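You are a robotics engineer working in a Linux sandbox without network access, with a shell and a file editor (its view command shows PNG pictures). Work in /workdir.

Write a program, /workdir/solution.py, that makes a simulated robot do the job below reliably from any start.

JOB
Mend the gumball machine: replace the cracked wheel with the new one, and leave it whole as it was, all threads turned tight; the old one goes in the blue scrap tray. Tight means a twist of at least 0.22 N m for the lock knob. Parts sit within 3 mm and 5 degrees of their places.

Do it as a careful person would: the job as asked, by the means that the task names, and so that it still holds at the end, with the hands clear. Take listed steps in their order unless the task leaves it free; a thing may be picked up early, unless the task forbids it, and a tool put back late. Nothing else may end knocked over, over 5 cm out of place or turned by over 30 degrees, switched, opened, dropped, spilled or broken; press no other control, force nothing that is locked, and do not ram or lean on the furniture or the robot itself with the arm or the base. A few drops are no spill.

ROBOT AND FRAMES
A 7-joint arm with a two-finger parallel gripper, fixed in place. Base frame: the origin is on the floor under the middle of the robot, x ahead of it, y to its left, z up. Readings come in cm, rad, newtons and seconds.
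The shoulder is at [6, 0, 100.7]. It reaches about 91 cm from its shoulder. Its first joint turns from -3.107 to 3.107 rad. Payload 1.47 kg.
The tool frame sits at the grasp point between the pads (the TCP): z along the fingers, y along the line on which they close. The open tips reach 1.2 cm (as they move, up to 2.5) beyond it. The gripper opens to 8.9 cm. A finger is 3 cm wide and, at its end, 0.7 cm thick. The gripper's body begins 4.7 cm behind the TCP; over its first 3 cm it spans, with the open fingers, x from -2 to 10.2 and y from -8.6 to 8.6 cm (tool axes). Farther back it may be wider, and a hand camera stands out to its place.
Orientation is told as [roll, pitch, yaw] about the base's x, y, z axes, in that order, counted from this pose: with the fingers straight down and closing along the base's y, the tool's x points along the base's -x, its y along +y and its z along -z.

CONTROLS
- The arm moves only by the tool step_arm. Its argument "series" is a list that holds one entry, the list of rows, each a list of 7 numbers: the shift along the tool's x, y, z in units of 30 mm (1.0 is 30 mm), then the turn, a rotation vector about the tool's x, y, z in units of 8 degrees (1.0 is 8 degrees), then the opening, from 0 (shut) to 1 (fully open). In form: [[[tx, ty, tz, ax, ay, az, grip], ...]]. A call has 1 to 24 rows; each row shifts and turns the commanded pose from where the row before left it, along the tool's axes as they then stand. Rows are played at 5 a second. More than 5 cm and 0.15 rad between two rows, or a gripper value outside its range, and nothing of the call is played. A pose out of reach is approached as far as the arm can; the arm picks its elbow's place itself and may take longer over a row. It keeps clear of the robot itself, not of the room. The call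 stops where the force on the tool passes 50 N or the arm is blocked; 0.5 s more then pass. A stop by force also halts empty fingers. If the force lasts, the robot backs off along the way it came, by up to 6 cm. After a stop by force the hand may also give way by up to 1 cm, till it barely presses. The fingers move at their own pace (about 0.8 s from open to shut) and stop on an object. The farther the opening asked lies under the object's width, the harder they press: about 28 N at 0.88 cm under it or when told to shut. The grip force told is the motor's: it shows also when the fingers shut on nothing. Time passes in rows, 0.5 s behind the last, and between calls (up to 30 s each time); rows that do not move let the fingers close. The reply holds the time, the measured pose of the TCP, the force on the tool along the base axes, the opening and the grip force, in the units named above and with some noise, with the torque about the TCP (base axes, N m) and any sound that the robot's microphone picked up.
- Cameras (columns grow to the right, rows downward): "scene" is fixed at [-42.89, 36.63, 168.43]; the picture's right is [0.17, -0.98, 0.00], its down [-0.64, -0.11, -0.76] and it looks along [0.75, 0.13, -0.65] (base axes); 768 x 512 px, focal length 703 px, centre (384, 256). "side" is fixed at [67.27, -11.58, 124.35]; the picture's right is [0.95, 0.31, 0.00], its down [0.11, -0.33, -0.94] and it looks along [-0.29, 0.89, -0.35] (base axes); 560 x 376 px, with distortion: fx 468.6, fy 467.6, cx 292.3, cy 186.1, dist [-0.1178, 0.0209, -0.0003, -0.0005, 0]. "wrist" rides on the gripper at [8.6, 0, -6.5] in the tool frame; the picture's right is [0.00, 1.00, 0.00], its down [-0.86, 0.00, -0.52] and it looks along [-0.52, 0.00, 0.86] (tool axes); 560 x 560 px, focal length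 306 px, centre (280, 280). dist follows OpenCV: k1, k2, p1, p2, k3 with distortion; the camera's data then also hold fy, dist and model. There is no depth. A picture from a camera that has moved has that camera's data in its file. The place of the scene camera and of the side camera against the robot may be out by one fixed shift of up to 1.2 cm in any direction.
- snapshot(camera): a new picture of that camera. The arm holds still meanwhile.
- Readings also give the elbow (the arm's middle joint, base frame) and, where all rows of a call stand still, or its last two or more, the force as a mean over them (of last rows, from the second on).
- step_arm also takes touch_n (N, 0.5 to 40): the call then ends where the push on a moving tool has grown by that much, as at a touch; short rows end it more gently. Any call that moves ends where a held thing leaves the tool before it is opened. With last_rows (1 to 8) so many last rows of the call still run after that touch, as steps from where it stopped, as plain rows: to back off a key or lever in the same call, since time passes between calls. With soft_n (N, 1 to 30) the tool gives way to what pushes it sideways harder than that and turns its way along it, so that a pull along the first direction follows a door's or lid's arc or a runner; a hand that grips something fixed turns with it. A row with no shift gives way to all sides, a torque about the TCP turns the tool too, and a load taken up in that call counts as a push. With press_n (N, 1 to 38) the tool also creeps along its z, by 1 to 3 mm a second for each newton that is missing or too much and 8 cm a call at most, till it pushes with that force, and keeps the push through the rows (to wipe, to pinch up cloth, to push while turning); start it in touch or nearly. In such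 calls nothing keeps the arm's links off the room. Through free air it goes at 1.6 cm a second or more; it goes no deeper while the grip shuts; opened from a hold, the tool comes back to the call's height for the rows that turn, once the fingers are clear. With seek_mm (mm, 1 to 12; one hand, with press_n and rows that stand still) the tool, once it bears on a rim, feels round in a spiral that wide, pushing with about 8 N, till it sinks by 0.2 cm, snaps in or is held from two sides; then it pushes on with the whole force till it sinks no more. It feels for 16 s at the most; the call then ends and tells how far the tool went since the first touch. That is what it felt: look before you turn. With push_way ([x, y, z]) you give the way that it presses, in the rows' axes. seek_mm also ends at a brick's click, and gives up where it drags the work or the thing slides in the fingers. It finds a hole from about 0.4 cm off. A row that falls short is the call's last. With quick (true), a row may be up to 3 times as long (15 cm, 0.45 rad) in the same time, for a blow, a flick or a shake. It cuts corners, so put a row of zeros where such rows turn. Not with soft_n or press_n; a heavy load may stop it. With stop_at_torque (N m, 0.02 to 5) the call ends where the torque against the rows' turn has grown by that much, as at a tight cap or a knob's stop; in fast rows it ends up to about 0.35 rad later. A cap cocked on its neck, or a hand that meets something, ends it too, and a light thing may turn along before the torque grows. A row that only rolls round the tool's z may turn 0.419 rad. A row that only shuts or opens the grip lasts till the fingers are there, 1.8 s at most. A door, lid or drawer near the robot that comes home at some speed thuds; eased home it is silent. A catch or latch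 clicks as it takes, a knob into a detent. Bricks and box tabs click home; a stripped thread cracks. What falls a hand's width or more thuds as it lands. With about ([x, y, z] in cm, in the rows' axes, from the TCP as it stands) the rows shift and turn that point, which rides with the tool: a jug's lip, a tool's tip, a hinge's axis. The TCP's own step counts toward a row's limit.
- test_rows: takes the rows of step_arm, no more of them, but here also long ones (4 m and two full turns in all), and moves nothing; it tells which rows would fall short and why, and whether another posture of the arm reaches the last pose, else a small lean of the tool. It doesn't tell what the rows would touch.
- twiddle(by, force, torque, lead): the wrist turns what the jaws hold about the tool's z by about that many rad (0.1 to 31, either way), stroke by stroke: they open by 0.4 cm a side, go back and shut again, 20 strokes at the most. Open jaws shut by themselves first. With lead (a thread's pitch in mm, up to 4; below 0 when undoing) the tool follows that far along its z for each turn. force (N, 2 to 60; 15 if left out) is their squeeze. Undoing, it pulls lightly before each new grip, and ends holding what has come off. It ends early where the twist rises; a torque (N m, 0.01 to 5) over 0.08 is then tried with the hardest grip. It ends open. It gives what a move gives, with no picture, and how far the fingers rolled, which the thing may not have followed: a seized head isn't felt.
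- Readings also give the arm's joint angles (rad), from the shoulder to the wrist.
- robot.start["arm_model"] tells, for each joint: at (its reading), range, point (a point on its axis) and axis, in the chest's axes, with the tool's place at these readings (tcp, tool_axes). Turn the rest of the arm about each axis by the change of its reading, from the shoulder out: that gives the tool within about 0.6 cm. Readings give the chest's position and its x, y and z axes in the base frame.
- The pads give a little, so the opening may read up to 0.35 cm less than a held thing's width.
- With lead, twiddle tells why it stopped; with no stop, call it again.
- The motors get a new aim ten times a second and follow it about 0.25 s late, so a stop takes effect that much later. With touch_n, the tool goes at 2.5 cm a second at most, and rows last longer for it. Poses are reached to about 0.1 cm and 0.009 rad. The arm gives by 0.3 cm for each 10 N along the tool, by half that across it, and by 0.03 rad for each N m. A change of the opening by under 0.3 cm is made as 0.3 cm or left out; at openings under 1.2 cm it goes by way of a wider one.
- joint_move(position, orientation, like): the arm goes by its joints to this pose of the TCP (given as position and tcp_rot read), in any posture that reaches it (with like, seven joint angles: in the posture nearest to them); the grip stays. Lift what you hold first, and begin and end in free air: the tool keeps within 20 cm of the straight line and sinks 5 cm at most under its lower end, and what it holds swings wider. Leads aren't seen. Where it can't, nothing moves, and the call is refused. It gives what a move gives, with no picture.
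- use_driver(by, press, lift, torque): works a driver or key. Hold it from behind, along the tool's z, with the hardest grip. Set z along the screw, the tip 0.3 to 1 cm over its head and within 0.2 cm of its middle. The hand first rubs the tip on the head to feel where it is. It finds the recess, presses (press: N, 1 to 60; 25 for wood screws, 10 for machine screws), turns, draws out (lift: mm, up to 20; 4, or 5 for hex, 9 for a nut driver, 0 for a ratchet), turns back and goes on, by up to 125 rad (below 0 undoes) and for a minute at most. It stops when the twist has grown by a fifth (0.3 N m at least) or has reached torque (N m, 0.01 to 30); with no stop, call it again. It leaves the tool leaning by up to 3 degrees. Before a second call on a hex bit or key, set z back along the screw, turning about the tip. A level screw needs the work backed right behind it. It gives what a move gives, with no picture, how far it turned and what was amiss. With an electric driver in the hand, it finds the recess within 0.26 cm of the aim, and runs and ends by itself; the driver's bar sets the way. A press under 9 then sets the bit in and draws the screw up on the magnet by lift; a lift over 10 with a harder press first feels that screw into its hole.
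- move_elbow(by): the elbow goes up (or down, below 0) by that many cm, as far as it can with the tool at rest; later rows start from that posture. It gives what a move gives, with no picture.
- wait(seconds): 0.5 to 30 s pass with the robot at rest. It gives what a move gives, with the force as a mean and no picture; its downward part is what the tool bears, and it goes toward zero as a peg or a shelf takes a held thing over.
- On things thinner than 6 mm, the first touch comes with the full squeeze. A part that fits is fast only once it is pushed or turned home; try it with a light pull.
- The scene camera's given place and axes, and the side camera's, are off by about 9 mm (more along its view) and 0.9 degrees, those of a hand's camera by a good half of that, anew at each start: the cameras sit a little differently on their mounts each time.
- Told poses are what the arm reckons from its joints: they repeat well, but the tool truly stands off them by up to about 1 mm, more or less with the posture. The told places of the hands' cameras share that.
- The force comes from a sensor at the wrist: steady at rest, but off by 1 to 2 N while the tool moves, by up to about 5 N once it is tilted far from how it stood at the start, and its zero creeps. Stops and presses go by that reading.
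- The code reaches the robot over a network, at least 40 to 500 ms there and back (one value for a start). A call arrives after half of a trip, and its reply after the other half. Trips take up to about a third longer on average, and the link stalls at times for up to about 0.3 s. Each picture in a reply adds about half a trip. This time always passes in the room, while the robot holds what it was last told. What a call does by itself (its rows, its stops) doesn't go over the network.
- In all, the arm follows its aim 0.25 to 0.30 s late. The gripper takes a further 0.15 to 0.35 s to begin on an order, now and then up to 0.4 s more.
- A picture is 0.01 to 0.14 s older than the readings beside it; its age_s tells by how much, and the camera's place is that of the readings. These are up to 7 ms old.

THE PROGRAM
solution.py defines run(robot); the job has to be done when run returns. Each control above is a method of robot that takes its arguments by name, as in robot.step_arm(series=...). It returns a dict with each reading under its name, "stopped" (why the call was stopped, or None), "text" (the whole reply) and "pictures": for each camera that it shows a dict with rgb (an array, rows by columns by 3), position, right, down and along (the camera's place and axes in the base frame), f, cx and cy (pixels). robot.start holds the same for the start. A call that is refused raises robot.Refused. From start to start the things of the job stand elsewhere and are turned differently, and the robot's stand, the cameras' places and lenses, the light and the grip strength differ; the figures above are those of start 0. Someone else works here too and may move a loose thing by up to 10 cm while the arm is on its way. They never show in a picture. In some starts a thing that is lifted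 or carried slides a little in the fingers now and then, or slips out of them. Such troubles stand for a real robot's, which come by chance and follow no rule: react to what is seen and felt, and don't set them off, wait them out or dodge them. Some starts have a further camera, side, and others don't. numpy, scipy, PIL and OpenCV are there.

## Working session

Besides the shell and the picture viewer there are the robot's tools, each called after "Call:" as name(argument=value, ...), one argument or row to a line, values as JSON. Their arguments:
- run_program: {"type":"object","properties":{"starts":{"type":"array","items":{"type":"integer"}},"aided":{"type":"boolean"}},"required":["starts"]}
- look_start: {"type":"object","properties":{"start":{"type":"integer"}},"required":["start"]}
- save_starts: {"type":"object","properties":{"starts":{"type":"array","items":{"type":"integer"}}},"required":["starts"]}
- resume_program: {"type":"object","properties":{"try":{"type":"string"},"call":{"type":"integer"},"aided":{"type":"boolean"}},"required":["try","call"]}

Start 0 reads:
time: 0.0
position: [47.03, 25.29, 110.76]
tcp_rot: [0.0, 0.0, 0.0]
contact_force: [0.0, 0.0, 0.0]
moment: [0.0, 0.0, 0.0]
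width: 8.88
gripper_force: 0.1
joint angles: [0.489, 0.023, 0.065, 1.611, -0.002, 1.508, -2.588]
elbow: [11.1, 3.1, 129.91]
chest position: [0.02, -0.0, 100.71]
chest axes: [[1.0, 0.0002, 0.0], [-0.0002, 1.0, 0.0], [0.0, 0.0, 1.0]]
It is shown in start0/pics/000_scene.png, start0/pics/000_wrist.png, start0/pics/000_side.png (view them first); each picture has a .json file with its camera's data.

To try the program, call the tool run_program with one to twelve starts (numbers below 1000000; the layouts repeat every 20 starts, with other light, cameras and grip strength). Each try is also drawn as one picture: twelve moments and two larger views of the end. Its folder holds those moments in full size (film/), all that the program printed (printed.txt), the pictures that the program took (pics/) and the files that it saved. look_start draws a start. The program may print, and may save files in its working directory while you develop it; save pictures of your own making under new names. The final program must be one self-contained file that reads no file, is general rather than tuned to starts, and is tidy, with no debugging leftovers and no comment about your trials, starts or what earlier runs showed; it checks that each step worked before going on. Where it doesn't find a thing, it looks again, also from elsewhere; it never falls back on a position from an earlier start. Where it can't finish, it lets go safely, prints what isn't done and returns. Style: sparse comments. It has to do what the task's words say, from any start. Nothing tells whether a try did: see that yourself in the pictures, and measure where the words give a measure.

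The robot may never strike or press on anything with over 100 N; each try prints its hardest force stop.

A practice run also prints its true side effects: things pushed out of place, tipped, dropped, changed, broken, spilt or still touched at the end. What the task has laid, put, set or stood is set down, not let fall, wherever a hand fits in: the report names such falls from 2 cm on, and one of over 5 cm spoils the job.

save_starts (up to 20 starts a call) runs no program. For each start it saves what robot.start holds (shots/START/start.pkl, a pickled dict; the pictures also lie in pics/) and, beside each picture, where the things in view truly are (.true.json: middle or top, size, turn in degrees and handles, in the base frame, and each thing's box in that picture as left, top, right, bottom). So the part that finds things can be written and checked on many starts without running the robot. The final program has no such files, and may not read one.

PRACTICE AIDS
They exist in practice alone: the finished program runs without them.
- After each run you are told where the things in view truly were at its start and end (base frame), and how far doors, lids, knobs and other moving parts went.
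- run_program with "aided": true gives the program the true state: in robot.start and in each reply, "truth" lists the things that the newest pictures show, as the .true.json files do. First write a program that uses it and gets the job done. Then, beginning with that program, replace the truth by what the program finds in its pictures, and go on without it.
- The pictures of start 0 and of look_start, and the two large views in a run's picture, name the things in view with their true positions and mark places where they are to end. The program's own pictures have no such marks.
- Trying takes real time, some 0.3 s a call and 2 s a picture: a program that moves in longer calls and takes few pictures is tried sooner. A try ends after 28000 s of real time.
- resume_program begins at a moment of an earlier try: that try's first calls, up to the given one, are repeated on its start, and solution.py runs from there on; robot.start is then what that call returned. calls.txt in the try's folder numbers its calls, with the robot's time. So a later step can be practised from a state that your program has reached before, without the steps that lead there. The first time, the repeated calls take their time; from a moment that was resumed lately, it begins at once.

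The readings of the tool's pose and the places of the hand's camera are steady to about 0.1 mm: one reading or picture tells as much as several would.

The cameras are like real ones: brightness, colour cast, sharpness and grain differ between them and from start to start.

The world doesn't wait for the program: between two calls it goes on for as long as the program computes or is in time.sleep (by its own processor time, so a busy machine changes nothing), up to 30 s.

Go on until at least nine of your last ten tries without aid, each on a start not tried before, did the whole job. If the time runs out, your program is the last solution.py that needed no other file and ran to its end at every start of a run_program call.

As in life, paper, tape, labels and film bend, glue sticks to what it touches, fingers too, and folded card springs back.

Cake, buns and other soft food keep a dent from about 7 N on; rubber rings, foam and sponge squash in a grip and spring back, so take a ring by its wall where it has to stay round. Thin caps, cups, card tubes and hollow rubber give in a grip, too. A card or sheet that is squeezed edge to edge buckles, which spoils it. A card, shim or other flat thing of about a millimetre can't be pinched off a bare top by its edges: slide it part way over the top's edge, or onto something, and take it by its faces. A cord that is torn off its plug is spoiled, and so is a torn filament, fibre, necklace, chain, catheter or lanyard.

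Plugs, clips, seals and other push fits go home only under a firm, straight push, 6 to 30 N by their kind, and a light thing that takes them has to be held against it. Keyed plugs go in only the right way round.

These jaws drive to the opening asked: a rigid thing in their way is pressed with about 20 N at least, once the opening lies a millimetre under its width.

```bash
cd /workdir; ls -laR . | head -50; for f in start0/pics/*.json; do echo $f; cat $f; echo; done; nproc; python3 -c "import cv2, numpy, scipy; print(cv2.__version__, numpy.__version__, scipy.__version__)"
```

```text
.:
total 16
drwxr-xr-x  4 agent agent 4096 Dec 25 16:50 .
drwxr-xr-x 22 root  root  4096 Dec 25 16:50 ..
drwxr-xr-x  2 agent agent 4096 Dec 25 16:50 pics
drwxr-xr-x  3 agent agent 4096 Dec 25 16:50 start0

./pics:
total 8
drwxr-xr-x 2 agent agent 4096 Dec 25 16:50 .
drwxr-xr-x 4 agent agent 4096 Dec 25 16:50 ..

./start0:
total 12
drwxr-xr-x 3 agent agent 4096 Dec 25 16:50 .
drwxr-xr-x 4 agent agent 4096 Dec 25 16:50 ..
drwxr-xr-x 2 agent agent 4096 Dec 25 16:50 pics

./start0/pics:
total 1520
drwxr-xr-x 2 agent agent   4096 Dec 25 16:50 .
drwxr-xr-x 3 agent agent   4096 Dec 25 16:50 ..
-rw-r--r-- 1 agent agent    196 Jan  1  1970 000_scene.json
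-rw-r--r-- 1 agent agent 661807 Jan  1  1970 000_scene.png
-rw-r--r-- 1 agent agent    274 Jan  1  1970 000_side.json
-rw-r--r-- 1 agent agent 351801 Jan  1  1970 000_side.png
-rw-r--r-- 1 agent agent    192 Jan  1  1970 000_wrist.json
-rw-r--r-- 1 agent agent 516331 Jan  1  1970 000_wrist.png
start0/pics/000_scene.json
{"position": [-42.89, 36.63, 168.43], "right": [0.1728, -0.985, 0.0], "down": [-0.6377, -0.1119, -0.7621], "along": [0.7507, 0.1317, -0.6474], "f": 703.4, "cx": 384.0, "cy": 256.0, "age_s": 0.051}
start0/pics/000_side.json
{"position": [67.27, -11.58, 124.35], "right": [0.9507, 0.31, 0.0], "down": [0.1084, -0.3323, -0.9369], "along": [-0.2905, 0.8908, -0.3495], "f": 468.6, "cx": 292.3, "cy": 186.1, "fy": 467.6, "dist": [-0.1178, 0.0209, -0.0003, -0.0005, 0], "model": "radial", "age_s": 0.028}
start0/pics/000_wrist.json
{"position": [38.52, 25.22, 117.17], "right": [-0.0009, 1.0, 0.0007], "down": [0.8558, 0.0004, 0.5172], "along": [0.5172, 0.001, -0.8558], "f": 306.4, "cx": 280.0, "cy": 280.0, "age_s": 0.044}
2
4.12.0 2.3.5 1.16.1
```

View /workdir/start0/pics/000_scene.png

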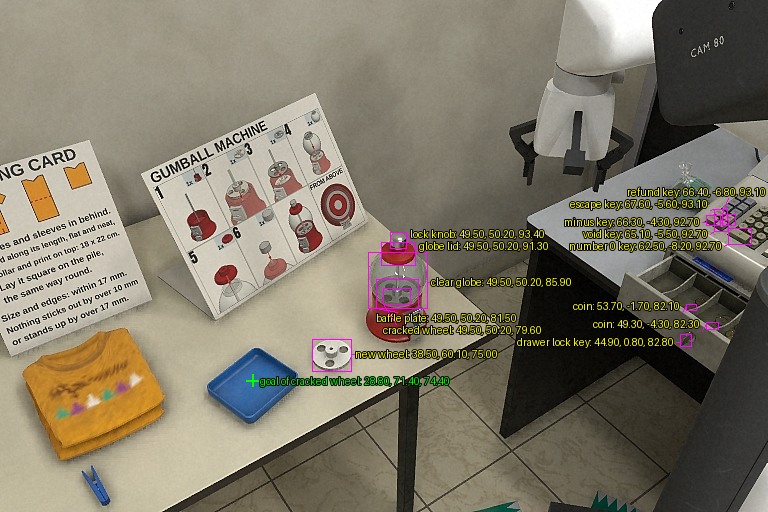

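View /workdir/start0/pics/000_wrist.png

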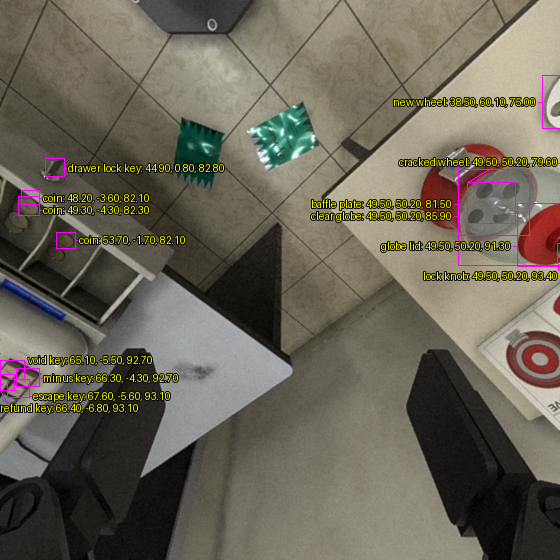

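View /workdir/start0/pics/000_side.png

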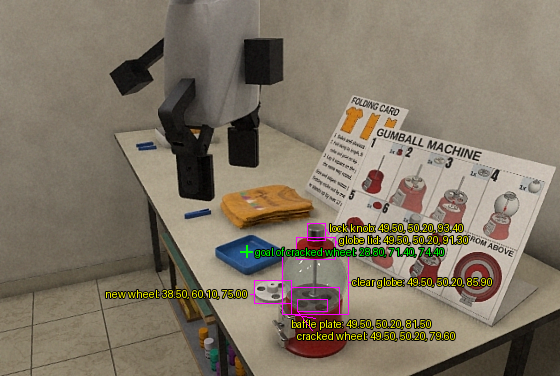

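Call:
save_starts(
  starts=[0,1,2,3,4,5,6,7,8,9,10,11,12,13,14,15,16,17,18,19],
)

```text
shots/0: start.pkl, pics/000_scene.true.json, pics/000_wrist.true.json, pics/000_side.true.json
shots/1: start.pkl, pics/000_scene.true.json, pics/000_wrist.true.json, pics/000_side.true.json
shots/2: start.pkl, pics/000_scene.true.json, pics/000_wrist.true.json, pics/000_side.true.json
shots/3: start.pkl, pics/000_scene.true.json, pics/000_wrist.true.json, pics/000_side.true.json
shots/4: start.pkl, pics/000_scene.true.json, pics/000_wrist.true.json, pics/000_side.true.json
shots/5: start.pkl, pics/000_scene.true.json, pics/000_wrist.true.json, pics/000_side.true.json
shots/6: start.pkl, pics/000_scene.true.json, pics/000_wrist.true.json, pics/000_side.true.json
shots/7: start.pkl, pics/000_scene.true.json, pics/000_wrist.true.json, pics/000_side.true.json
shots/8: start.pkl, pics/000_scene.true.json, pics/000_wrist.true.json, pics/000_side.true.json
shots/9: start.pkl, pics/000_scene.true.json, pics/000_wrist.true.json, pics/000_side.true.json
shots/10: start.pkl, pics/000_scene.true.json, pics/000_wrist.true.json, pics/000_side.true.json
shots/11: start.pkl, pics/000_scene.true.json, pics/000_wrist.true.json, pics/000_side.true.json
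shots/12: start.pkl, pics/000_scene.true.json, pics/000_wrist.true.json, pics/000_side.true.json
shots/13: start.pkl, pics/000_scene.true.json, pics/000_wrist.true.json, pics/000_side.true.json
shots/14: start.pkl, pics/000_scene.true.json, pics/000_wrist.true.json, pics/000_side.true.json
shots/15: start.pkl, pics/000_scene.true.json, pics/000_wrist.true.json, pics/000_side.true.json
shots/16: start.pkl, pics/000_scene.true.json, pics/000_wrist.true.json, pics/000_side.true.json
shots/17: start.pkl, pics/000_scene.true.json, pics/000_wrist.true.json, pics/000_side.true.json
shots/18: start.pkl, pics/000_scene.true.json, pics/000_wrist.true.json, pics/000_side.true.json
shots/19: start.pkl, pics/000_scene.true.json, pics/000_wrist.true.json, pics/000_side.true.json
```

```bash
cd /workdir; ls -R shots/0; cat shots/0/pics/000_scene.true.json; python3 -c "
import pickle
s=pickle.load(open('shots/0/start.pkl','rb'))
for k,v in s.items():
    if k!='pictures': print(k,':',v)
print({k:{a:(b.shape if hasattr(b,'shape') else b) for a,b in v.items()} for k,v in s['pictures'].items()})
"
```

```text
shots/0:
pics
start.pkl

shots/0/pics:
000_scene.json
000_scene.png
000_scene.true.json
000_side.json
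000_side.png
000_side.true.json
000_wrist.json
000_wrist.png
000_wrist.true.json
{"time_s": 0.0, "things": [{"name": "new wheel", "centre": [38.5, 60.1, 75.0], "size": [7.0, 7.0, 2.0], "yaw": -144.0, "tilt": 0, "foot_top_z": [74.0, 76.0], "box": [312, 339, 351, 371]}, {"name": "baffle plate", "centre": [49.5, 50.2, 81.5], "size": [8.0, 8.0, 1.7], "yaw": -45.0, "tilt": 0, "foot_top_z": [80.7, 82.4], "box": [376, 279, 418, 308]}, {"name": "clear globe", "centre": [49.5, 50.2, 85.9], "size": [10.6, 10.6, 9.8], "yaw": -45.0, "tilt": 0, "foot_top_z": [81.0, 90.8], "box": [368, 252, 427, 308]}, {"name": "globe lid", "centre": [49.5, 50.2, 91.3], "size": [6.0, 6.0, 2.1], "yaw": -45.0, "tilt": 0, "foot_top_z": [90.3, 92.4], "box": [381, 242, 415, 265]}, {"name": "lock knob", "centre": [49.5, 50.2, 93.4], "size": [2.7, 2.7, 2.0], "yaw": -45.0, "tilt": 0, "foot_top_z": [92.4, 94.4], "box": [390, 232, 406, 248]}, {"name": "cracked wheel", "centre": [49.5, 50.2, 79.6], "size": [7.0, 7.0, 2.0], "yaw": -45.0, "tilt": 0, "foot_top_z": [78.6, 80.6], "box": [383, 288, 410, 304]}, {"name": "blue scrap tray", "top": [28.8, 71.4, 74.4], "size": [11.0, 10.0], "yaw": -28.0}, {"name": "drawer lock key", "centre": [44.9, 0.8, 82.8], "handles": [[44.8, 0.9, 82.8]], "moves": "turns", "axis": [0.71, -0.71, 0.0], "pivot": [46.0, -0.3, 82.8], "now": 0.0, "shut_open": [0.0, 90.0], "box": [680, 334, 691, 346]}, {"name": "minus key", "centre": [66.3, -4.3, 92.7], "moves": "slides", "axis": [0.17, -0.17, -0.97], "now": -0.0, "shut_open": [0.0, 0.3], "box": [706, 215, 720, 225]}, {"name": "coin", "centre": [53.7, -1.7, 82.1], "size": [2.0, 2.0, 0.2], "yaw": 81.0, "tilt": 0, "foot_top_z": [82.0, 82.2], "box": [686, 304, 696, 310]}, {"name": "void key", "centre": [65.1, -5.5, 92.7], "moves": "slides", "axis":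 [0.17, -0.17, -0.97], "now": -0.0, "shut_open": [0.0, 0.3], "box": [714, 220, 728, 231]}, {"name": "coin", "centre": [48.2, -3.6, 82.1], "size": [2.2, 2.2, 0.2], "yaw": -58.0, "tilt": 0, "foot_top_z": [82.0, 82.2]}, {"name": "number 0 key", "centre": [62.5, -8.2, 92.7], "moves": "slides", "axis": [0.17, -0.17, -0.97], "now": -0.0, "shut_open": [0.0, 0.3], "box": [728, 228, 751, 244]}, {"name": "escape key", "centre": [67.6, -5.6, 93.1], "moves": "slides", "axis": [0.17, -0.17, -0.97], "now": -0.0, "shut_open": [0.0, 0.3], "box": [714, 209, 727, 220]}, {"name": "coin", "centre": [49.3, -4.3, 82.3], "size": [2.2, 2.2, 0.2], "yaw": -117.0, "tilt": 0, "foot_top_z": [82.2, 82.4], "box": [706, 322, 718, 329]}, {"name": "refund key", "centre": [66.4, -6.8, 93.1], "moves": "slides", "axis": [0.17, -0.17, -0.97], "now": -0.0, "shut_open": [0.0, 0.3], "box": [722, 214, 735, 225]}]}stopped : None
text : time: 0.0
position: [47.03, 25.29, 110.76]
tcp_rot: [0.0, 0.0, 0.0]
contact_force: [0.0, 0.0, 0.0]
moment: [0.0, 0.0, 0.0]
width: 8.88
gripper_force: 0.1
joint angles: [0.489, 0.023, 0.065, 1.611, -0.002, 1.508, -2.588]
elbow: [11.1, 3.1, 129.91]
chest position: [0.02, -0.0, 100.71]
chest axes: [[1.0, 0.0002, 0.0], [-0.0002, 1.0, 0.0], [0.0, 0.0, 1.0]]
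time : 0.0
position : [47.03, 25.29, 110.76]
tcp_rot : [0.0, 0.0, 0.0]
contact_force : [0.0, 0.0, 0.0]
moment : [0.0, 0.0, 0.0]
width : 8.88
gripper_force : 0.1
joint angles : [0.489, 0.023, 0.065, 1.611, -0.002, 1.508, -2.588]
elbow : [11.1, 3.1, 129.91]
chest position : [0.02, -0.0, 100.71]
chest axes : [[1.0, 0.0002, 0.0], [-0.0002, 1.0, 0.0], [0.0, 0.0, 1.0]]
arm_model : {'at': [0.48834, 0.02339, 0.06458, 1.61076, -0.00122, 1.50779, -2.58797], 'range': [[-3.05433, 3.05433], [-2.02458, 2.05949], [-3.05433, 3.05433], [-0.05236, 3.15905], [-3.05433, 3.05433], [-1.65806, 3.10669], [-3.05433, 3.05433]], 'point': [[6.0, 0.0, 0.0], [6.0, 0.0, 0.0], [6.61, 0.32, 29.29], [11.07, 3.08, 29.17], [40.58, 21.28, 34.74], [40.58, 21.28, 34.74], [47.05, 25.27, 25.03]], 'axis': [[0.0, 0.0, 1.0], [-0.4692, 0.8831, 0.0], [0.0207, 0.011, 0.9997], [-0.5252, 0.851, 0.0015], [0.8492, 0.5242, -0.0633], [-0.5253, 0.8509, 0.0002], [-0.0003, 0.0001, -1.0]], 'slides': [False, False, False, False, False, False, False], 'tcp': [47.04, 25.27, 10.06], 'tool_axes': [[-1.0, 0.0005, 0.0003], [0.0005, 1.0, 0.0001], [-0.0003, 0.0001, -1.0]]}
{'scene': {'position': (3,), 'right': (3,), 'down': (3,), 'along': (3,), 'f': 703.4, 'cx': 384.0, 'cy': 256.0, 'age_s': 0.051, 'rgb': (512, 768, 3)}, 'wrist': {'position': (3,), 'right': (3,), 'down': (3,), 'along': (3,), 'f': 306.4, 'cx': 280.0, 'cy': 280.0, 'age_s': 0.044, 'rgb': (560, 560, 3)}, 'side': {'position': (3,), 'right': (3,), 'down': (3,), 'along': (3,), 'f': 468.6, 'cx': 292.3, 'cy': 186.1, 'fy': 467.6, 'dist': (5,), 'model': 'radial', 'age_s': 0.028, 'rgb': (376, 560, 3)}}
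```

```bash
cd /workdir; python3 -c "
import pickle,json,numpy as np
for i in range(20):
    s=pickle.load(open(f'shots/{i}/start.pkl','rb'))
    T={}
    import glob
    for f in glob.glob(f'shots/{i}/pics/*.true.json'):
        for t in json.load(open(f))['things']: T[t['name']]=t
    print(i,s['position'],s['tcp_rot'],s['chest position'],list(s['pictures']),s['joint angles'])
    for n in ['new wheel','cracked wheel','baffle plate','clear globe','globe lid','lock knob','blue scrap tray']:
        t=T.get(n)
        if t: print('    ',n,t.get('centre',t.get('top')),t['size'],t['yaw'],t.get('foot_top_z'))
        else: print('    ',n,None)
"
python3 -c "
from PIL import Image
for k in range(5):
    im=Image.new('RGB',(1536,1024))
    for j in range(4):
        im.paste(Image.open(f'/workdir/shots/{k*4+j}/pics/000_scene.png'),((j%2)*768,(j//2)*512))
    im.save(f'/tmp/m{k}.png')
"
```

```text
0 [47.03, 25.29, 110.76] [0.0, 0.0, 0.0] [0.02, -0.0, 100.71] ['scene', 'wrist', 'side'] [0.489, 0.023, 0.065, 1.611, -0.002, 1.508, -2.588]
     new wheel [38.5, 60.1, 75.0] [7.0, 7.0, 2.0] -144.0 [74.0, 76.0]
     cracked wheel [49.5, 50.2, 79.6] [7.0, 7.0, 2.0] -45.0 [78.6, 80.6]
     baffle plate [49.5, 50.2, 81.5] [8.0, 8.0, 1.7] -45.0 [80.7, 82.4]
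     clear globe [49.5, 50.2, 85.9] [10.6, 10.6, 9.8] -45.0 [81.0, 90.8]
     globe lid [49.5, 50.2, 91.3] [6.0, 6.0, 2.1] -45.0 [90.3, 92.4]
     lock knob [49.5, 50.2, 93.4] [2.7, 2.7, 2.0] -45.0 [92.4, 94.4]
     blue scrap tray [28.8, 71.4, 74.4] [11.0, 10.0] -28.0 None
1 [41.95, 25.68, 113.02] [0.0, 0.0, 0.002] [0.0, -0.0, 100.71] ['scene', 'wrist', 'side'] [0.648, -0.103, -0.026, 1.686, -0.002, 1.559, -2.52]
     new wheel [46.5, 51.1, 75.0] [7.0, 7.0, 2.0] 172.0 [74.0, 76.0]
     cracked wheel [53.0, 39.6, 79.6] [7.0, 7.0, 2.0] -45.0 [78.6, 80.6]
     baffle plate [53.0, 39.6, 81.5] [8.0, 8.0, 1.7] -45.0 [80.7, 82.4]
     clear globe [53.0, 39.6, 85.9] [10.6, 10.6, 9.8] -45.0 [81.0, 90.8]
     globe lid [53.0, 39.6, 91.3] [6.0, 6.0, 2.1] -45.0 [90.3, 92.4]
     lock knob [53.0, 39.6, 93.4] [2.7, 2.7, 2.0] -45.0 [92.4, 94.4]
     blue scrap tray [29.9, 62.1, 74.4] [11.0, 10.0] -33.0 None
2 [36.03, 29.24, 113.62] [0.0, 0.0, 0.0] [-0.01, -0.0, 100.69] ['scene', 'wrist', 'side'] [0.763, -0.175, 0.007, 1.744, 0.002, 1.573, -2.372]
     new wheel [30.4, 49.9, 75.0] [7.0, 7.0, 2.0] 117.0 [74.0, 76.0]
     cracked wheel [38.9, 39.6, 79.6] [7.0, 7.0, 2.0] -45.0 [78.6, 80.6]
     baffle plate [38.9, 39.6, 81.5] [8.0, 8.0, 1.7] -45.0 [80.7, 82.4]
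     clear globe [38.9, 39.6, 85.9] [10.6, 10.6, 9.8] -45.0 [81.0, 90.8]
     globe lid [38.9, 39.6, 91.3] [6.0, 6.0, 2.1] -45.0 [90.3, 92.4]
     lock knob [38.9, 39.6, 93.4] [2.7, 2.7, 2.0] -45.0 [92.4, 94.4]
     blue scrap tray [17.0, 61.8, 74.4] [11.0, 10.0] -19.0 None
3 [29.69, 39.59, 112.41] [0.0, 0.0, 0.0] [0.01, 0.01, 100.69] ['scene', 'wrist', 'side'] [1.021, -0.038, 0.01, 1.635, 0.0, 1.545, -2.11]
     new wheel [26.0, 42.6, 75.0] [7.0, 7.0, 2.0] 10.0 [74.0, 76.0]
     cracked wheel [42.4, 36.1, 79.6] [7.0, 7.0, 2.0] -45.0 [78.6, 80.6]
     baffle plate [42.4, 36.1, 81.5] [8.0, 8.0, 1.7] -45.0 [80.7, 82.4]
     clear globe [42.4, 36.1, 85.9] [10.6, 10.6, 9.8] -45.0 [81.0, 90.8]
     globe lid [42.4, 36.1, 91.3] [6.0, 6.0, 2.1] -45.0 [90.3, 92.4]
     lock knob [42.4, 36.1, 93.4] [2.7, 2.7, 2.0] -45.0 [92.4, 94.4]
     blue scrap tray [29.3, 59.3, 75.1] [12.0, 11.0, 2.2] -39.0 [74.0, 76.2]
4 [23.04, 30.98, 115.51] [0.0, 0.0, 0.0] [0.0, -0.0, 100.69] ['scene', 'wrist', 'side'] [1.07, -0.375, -0.002, 1.871, 0.0, 1.646, -2.073]
     new wheel [40.0, 61.2, 75.0] [7.0, 7.0, 2.0] 146.0 [74.0, 76.0]
     cracked wheel [49.5, 50.2, 79.6] [7.0, 7.0, 2.0] -45.0 [78.6, 80.6]
     baffle plate [49.5, 50.2, 81.5] [8.0, 8.0, 1.7] -45.0 [80.7, 82.4]
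     clear globe [49.5, 50.2, 85.9] [10.6, 10.6, 9.8] -45.0 [81.0, 90.8]
     globe lid [49.5, 50.2, 91.3] [6.0, 6.0, 2.1] -45.0 [90.3, 92.4]
     lock knob [49.5, 50.2, 93.4] [2.7, 2.7, 2.0] -45.0 [92.4, 94.4]
     blue scrap tray [31.1, 75.9, 74.4] [11.0, 10.0] -20.0 None
5 [16.23, 43.35, 114.79] [0.0, 0.0, 0.0] [0.0, 0.0, 100.7] ['scene', 'wrist', 'side'] [1.312, -0.075, 0.026, 1.606, 0.002, 1.611, -1.803]
     new wheel [36.2, 36.0, 75.0] [7.0, 7.0, 2.0] -44.0 [74.0, 76.0]
     cracked wheel [49.5, 29.0, 79.6] [7.0, 7.0, 2.0] -45.0 [78.6, 80.6]
     baffle plate [49.5, 29.0, 81.5] [8.0, 8.0, 1.7] -45.0 [80.7, 82.4]
     clear globe [49.5, 29.0, 85.9] [10.6, 10.6, 9.8] -45.0 [81.0, 90.8]
     globe lid [49.5, 29.0, 91.3] [6.0, 6.0, 2.1] -45.0 [90.3, 92.4]
     lock knob [49.5, 29.0, 93.4] [2.7, 2.7, 2.0] -45.0 [92.4, 94.4]
     blue scrap tray [33.4, 52.8, 75.1] [12.0, 11.0, 2.2] -20.0 [74.0, 76.2]
6 [21.34, 35.15, 113.3] [0.0, 0.0, 0.0] [-0.01, 0.0, 100.71] ['scene', 'wrist', 'side'] [1.124, -0.297, 0.028, 1.868, 0.009, 1.569, -1.991]
     new wheel [25.4, 56.8, 75.0] [7.0, 7.0, 2.0] -77.0 [74.0, 76.0]
     cracked wheel [35.3, 43.1, 79.6] [7.0, 7.0, 2.0] -45.0 [78.6, 80.6]
     baffle plate [35.3, 43.1, 81.5] [8.0, 8.0, 1.7] -45.0 [80.7, 82.4]
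     clear globe [35.3, 43.1, 85.9] [10.6, 10.6, 9.8] -45.0 [81.0, 90.8]
     globe lid [35.3, 43.1, 91.3] [6.0, 6.0, 2.1] -45.0 [90.3, 92.4]
     lock knob [35.3, 43.1, 93.4] [2.7, 2.7, 2.0] -45.0 [92.4, 94.4]
     blue scrap tray [8.7, 63.5, 74.4] [11.0, 10.0] -44.0 None
7 [28.54, 14.54, 120.27] [0.0, 0.0, 0.0] [0.0, 0.02, 100.69] ['scene', 'wrist', 'side'] [0.93, -0.597, -0.197, 1.868, -0.115, 1.859, -2.409]
     new wheel [34.7, 52.2, 75.0] [7.0, 7.0, 2.0] 113.0 [74.0, 76.0]
     cracked wheel [42.4, 43.1, 79.6] [7.0, 7.0, 2.0] -45.0 [78.6, 80.6]
     baffle plate [42.4, 43.1, 81.5] [8.0, 8.0, 1.7] -45.0 [80.7, 82.4]
     clear globe [42.4, 43.1, 85.9] [10.6, 10.6, 9.8] -45.0 [81.0, 90.8]
     globe lid [42.4, 43.1, 91.3] [6.0, 6.0, 2.1] -45.0 [90.3, 92.4]
     lock knob [42.4, 43.1, 93.4] [2.7, 2.7, 2.0] -45.0 [92.4, 94.4]
     blue scrap tray [26.0, 67.1, 74.4] [11.0, 10.0] -10.0 None
8 [31.66, -4.81, 118.73] [-0.002, 0.0, 0.0] [-0.01, 0.02, 100.72] ['scene', 'wrist', 'side'] [-1.536, -0.939, 0.555, 1.897, 0.499, 2.049, 2.204]
     new wheel [46.4, 42.3, 75.0] [7.0, 7.0, 2.0] -47.0 [74.0, 76.0]
     cracked wheel [49.5, 29.0, 79.6] [7.0, 7.0, 2.0] -45.0 [78.6, 80.6]
     baffle plate [49.5, 29.0, 81.5] [8.0, 8.0, 1.7] -45.0 [80.7, 82.4]
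     clear globe [49.5, 29.0, 85.9] [10.6, 10.6, 9.8] -45.0 [81.0, 90.8]
     globe lid [49.5, 29.0, 91.3] [6.0, 6.0, 2.1] -45.0 [90.3, 92.4]
     lock knob [49.5, 29.0, 93.4] [2.7, 2.7, 2.0] -45.0 [92.4, 94.4]
     blue scrap tray [33.1, 53.0, 74.4] [11.0, 10.0] -22.0 None
9 [21.82, 29.44, 109.64] [0.0, 0.0, 0.002] [0.01, -0.0, 100.71] ['scene', 'wrist', 'side'] [1.045, -0.482, 0.024, 2.126, 0.01, 1.497, -2.077]
     new wheel [35.2, 58.6, 75.0] [7.0, 7.0, 2.0] -72.0 [74.0, 76.0]
     cracked wheel [46.0, 46.7, 79.6] [7.0, 7.0, 2.0] -45.0 [78.6, 80.6]
     baffle plate [46.0, 46.7, 81.5] [8.0, 8.0, 1.7] -45.0 [80.7, 82.4]
     clear globe [46.0, 46.7, 85.9] [10.6, 10.6, 9.8] -45.0 [81.0, 90.8]
     globe lid [46.0, 46.7, 91.3] [6.0, 6.0, 2.1] -45.0 [90.3, 92.4]
     lock knob [46.0, 46.7, 93.4] [2.7, 2.7, 2.0] -45.0 [92.4, 94.4]
     blue scrap tray [19.5, 66.5, 74.4] [11.0, 10.0] -48.0 None
10 [36.92, 38.59, 112.63] [0.0, 0.0, 0.0] [-0.0, 0.01, 100.68] ['scene', 'wrist', 'side'] [0.855, 0.082, 0.044, 1.485, -0.003, 1.574, -2.243]
     new wheel [36.3, 62.8, 75.0] [7.0, 7.0, 2.0] -57.0 [74.0, 76.0]
     cracked wheel [46.0, 53.7, 79.6] [7.0, 7.0, 2.0] -45.0 [78.6, 80.6]
     baffle plate [46.0, 53.7, 81.5] [8.0, 8.0, 1.7] -45.0 [80.7, 82.4]
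     clear globe [46.0, 53.7, 85.9] [10.6, 10.6, 9.8] -45.0 [81.0, 90.8]
     globe lid [46.0, 53.7, 91.3] [6.0, 6.0, 2.1] -45.0 [90.3, 92.4]
     lock knob [46.0, 53.7, 93.4] [2.7, 2.7, 2.0] -45.0 [92.4, 94.4]
     blue scrap tray [29.6, 77.8, 74.4] [11.0, 10.0] -52.0 None
11 [43.75, 10.66, 118.14] [0.002, -0.002, 0.0] [0.01, -0.0, 100.7] ['scene', 'wrist', 'side'] [1.585, -0.475, -0.916, 1.634, -0.38, 1.792, -2.505]
     new wheel [18.7, 43.1, 75.0] [7.0, 7.0, 2.0] -180.0 [74.0, 76.0]
     cracked wheel [38.9, 32.5, 79.6] [7.0, 7.0, 2.0] -45.0 [78.6, 80.6]
     baffle plate [38.9, 32.5, 81.5] [8.0, 8.0, 1.7] -45.0 [80.7, 82.4]
     clear globe [38.9, 32.5, 85.9] [10.6, 10.6, 9.8] -45.0 [81.0, 90.8]
     globe lid [38.9, 32.5, 91.3] [6.0, 6.0, 2.1] -45.0 [90.3, 92.4]
     lock knob [38.9, 32.5, 93.4] [2.7, 2.7, 2.0] -45.0 [92.4, 94.4]
     blue scrap tray [26.7, 54.4, 74.4] [11.0, 10.0] -48.0 None
12 [27.31, 39.91, 110.42] [0.0, -0.002, 0.0] [-0.0, -0.0, 100.68] ['scene', 'wrist', 'side'] [1.079, -0.082, 0.002, 1.738, -0.002, 1.484, -2.059]
     new wheel [28.9, 60.1, 75.0] [7.0, 7.0, 2.0] -49.0 [74.0, 76.0]
     cracked wheel [38.9, 46.7, 79.6] [7.0, 7.0, 2.0] -45.0 [78.6, 80.6]
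     baffle plate [38.9, 46.7, 81.5] [8.0, 8.0, 1.7] -45.0 [80.7, 82.4]
     clear globe [38.9, 46.7, 85.9] [10.6, 10.6, 9.8] -45.0 [81.0, 90.8]
     globe lid [38.9, 46.7, 91.3] [6.0, 6.0, 2.1] -45.0 [90.3, 92.4]
     lock knob [38.9, 46.7, 93.4] [2.7, 2.7, 2.0] -45.0 [92.4, 94.4]
     blue scrap tray [19.5, 72.6, 74.4] [11.0, 10.0] -61.0 None
13 [35.06, 40.29, 113.88] [0.002, 0.0, -0.002] [-0.01, 0.0, 100.71] ['scene', 'wrist', 'side'] [0.942, 0.101, 0.003, 1.428, 0.0, 1.613, -2.194]
     new wheel [29.3, 55.0, 75.0] [7.0, 7.0, 2.0] -147.0 [74.0, 76.0]
     cracked wheel [38.9, 46.7, 79.6] [7.0, 7.0, 2.0] -45.0 [78.6, 80.6]
     baffle plate [38.9, 46.7, 81.5] [8.0, 8.0, 1.7] -45.0 [80.7, 82.4]
     clear globe [38.9, 46.7, 85.9] [10.6, 10.6, 9.8] -45.0 [81.0, 90.8]
     globe lid [38.9, 46.7, 91.3] [6.0, 6.0, 2.1] -45.0 [90.3, 92.4]
     lock knob [38.9, 46.7, 93.4] [2.7, 2.7, 2.0] -45.0 [92.4, 94.4]
     blue scrap tray [15.6, 66.1, 74.4] [11.0, 10.0] -44.0 None
14 [9.6, 41.87, 114.54] [0.0, 0.0, 0.0] [-0.01, -0.01, 100.7] ['scene', 'wrist', 'side'] [1.466, -0.164, 0.016, 1.705, 0.003, 1.6, -1.66]
     new wheel [27.0, 45.4, 75.0] [7.0, 7.0, 2.0] 114.0 [74.0, 76.0]
     cracked wheel [35.3, 36.1, 79.6] [7.0, 7.0, 2.0] -45.0 [78.6, 80.6]
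     baffle plate [35.3, 36.1, 81.5] [8.0, 8.0, 1.7] -45.0 [80.7, 82.4]
     clear globe [35.3, 36.1, 85.9] [10.6, 10.6, 9.8] -45.0 [81.0, 90.8]
     globe lid [35.3, 36.1, 91.3] [6.0, 6.0, 2.1] -45.0 [90.3, 92.4]
     lock knob [35.3, 36.1, 93.4] [2.7, 2.7, 2.0] -45.0 [92.4, 94.4]
     blue scrap tray [15.7, 62.1, 74.4] [11.0, 10.0] -55.0 None
15 [29.76, 11.93, 116.78] [-0.002, 0.0, 0.002] [0.0, -0.01, 100.71] ['scene', 'wrist', 'side'] [1.115, -0.709, -0.353, 2.007, -0.234, 1.806, -2.354]
     new wheel [32.2, 58.3, 75.0] [7.0, 7.0, 2.0] -32.0 [74.0, 76.0]
     cracked wheel [35.3, 43.1, 79.6] [7.0, 7.0, 2.0] -45.0 [78.6, 80.6]
     baffle plate [35.3, 43.1, 81.5] [8.0, 8.0, 1.7] -45.0 [80.7, 82.4]
     clear globe [35.3, 43.1, 85.9] [10.6, 10.6, 9.8] -45.0 [81.0, 90.8]
     globe lid [35.3, 43.1, 91.3] [6.0, 6.0, 2.1] -45.0 [90.3, 92.4]
     lock knob [35.3, 43.1, 93.4] [2.7, 2.7, 2.0] -45.0 [92.4, 94.4]
     blue scrap tray [10.0, 62.4, 74.4] [11.0, 10.0] -36.0 None
16 [33.36, 24.03, 118.66] [0.0, -0.002, 0.0] [-0.0, 0.01, 100.7] ['scene', 'wrist', 'side'] [0.737, -0.305, -0.012, 1.717, -0.003, 1.728, -2.417]
     new wheel [30.7, 41.4, 75.0] [7.0, 7.0, 2.0] -42.0 [74.0, 76.0]
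     cracked wheel [46.0, 32.5, 79.6] [7.0, 7.0, 2.0] -45.0 [78.6, 80.6]
     baffle plate [46.0, 32.5, 81.5] [8.0, 8.0, 1.7] -45.0 [80.7, 82.4]
     clear globe [46.0, 32.5, 85.9] [10.6, 10.6, 9.8] -45.0 [81.0, 90.8]
     globe lid [46.0, 32.5, 91.3] [6.0, 6.0, 2.1] -45.0 [90.3, 92.4]
     lock knob [46.0, 32.5, 93.4] [2.7, 2.7, 2.0] -45.0 [92.4, 94.4]
     blue scrap tray [26.6, 58.0, 74.4] [11.0, 10.0] -59.0 None
17 [7.04, 37.51, 112.15] [0.0, 0.0, 0.0] [-0.0, 0.01, 100.7] ['scene', 'wrist', 'side'] [1.536, -0.33, 0.005, 1.93, 0.002, 1.541, -1.6]
     new wheel [32.1, 48.9, 75.0] [7.0, 7.0, 2.0] 43.0 [74.0, 76.0]
     cracked wheel [38.9, 39.6, 79.6] [7.0, 7.0, 2.0] -45.0 [78.6, 80.6]
     baffle plate [38.9, 39.6, 81.5] [8.0, 8.0, 1.7] -45.0 [80.7, 82.4]
     clear globe [38.9, 39.6, 85.9] [10.6, 10.6, 9.8] -45.0 [81.0, 90.8]
     globe lid [38.9, 39.6, 91.3] [6.0, 6.0, 2.1] -45.0 [90.3, 92.4]
     lock knob [38.9, 39.6, 93.4] [2.7, 2.7, 2.0] -45.0 [92.4, 94.4]
     blue scrap tray [13.2, 58.2, 75.1] [12.0, 11.0, 2.2] -49.0 [74.0, 76.2]
18 [37.75, 9.78, 120.07] [-0.002, 0.0, -0.003] [0.0, 0.0, 100.71] ['scene', 'wrist', 'side'] [1.456, -0.6, -0.684, 1.716, -0.386, 1.892, -2.402]
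     new wheel [27.9, 47.4, 75.0] [7.0, 7.0, 2.0] -109.0 [74.0, 76.0]
     cracked wheel [38.9, 32.5, 79.6] [7.0, 7.0, 2.0] -45.0 [78.6, 80.6]
     baffle plate [38.9, 32.5, 81.5] [8.0, 8.0, 1.7] -45.0 [80.7, 82.4]
     clear globe [38.9, 32.5, 85.9] [10.6, 10.6, 9.8] -45.0 [81.0, 90.8]
     globe lid [38.9, 32.5, 91.3] [6.0, 6.0, 2.1] -45.0 [90.3, 92.4]
     lock knob [38.9, 32.5, 93.4] [2.7, 2.7, 2.0] -45.0 [92.4, 94.4]
     blue scrap tray [13.4, 54.4, 74.4] [11.0, 10.0] -45.0 None
19 [35.44, -4.77, 109.94] [0.0, 0.0, 0.0] [-0.0, -0.02, 100.68] ['scene', 'wrist', 'side'] [-1.529, -1.038, 0.707, 2.138, 0.623, 1.855, 2.22]
     new wheel [39.2, 38.7, 75.0] [7.0, 7.0, 2.0] 51.0 [74.0, 76.0]
     cracked wheel [53.0, 32.5, 79.6] [7.0, 7.0, 2.0] -45.0 [78.6, 80.6]
     baffle plate [53.0, 32.5, 81.5] [8.0, 8.0, 1.7] -45.0 [80.7, 82.4]
     clear globe [53.0, 32.5, 85.9] [10.6, 10.6, 9.8] -45.0 [81.0, 90.8]
     globe lid [53.0, 32.5, 91.3] [6.0, 6.0, 2.1] -45.0 [90.3, 92.4]
     lock knob [53.0, 32.5, 93.4] [2.7, 2.7, 2.0] -45.0 [92.4, 94.4]
     blue scrap tray [34.8, 57.6, 74.4] [11.0, 10.0] -68.0 None
```

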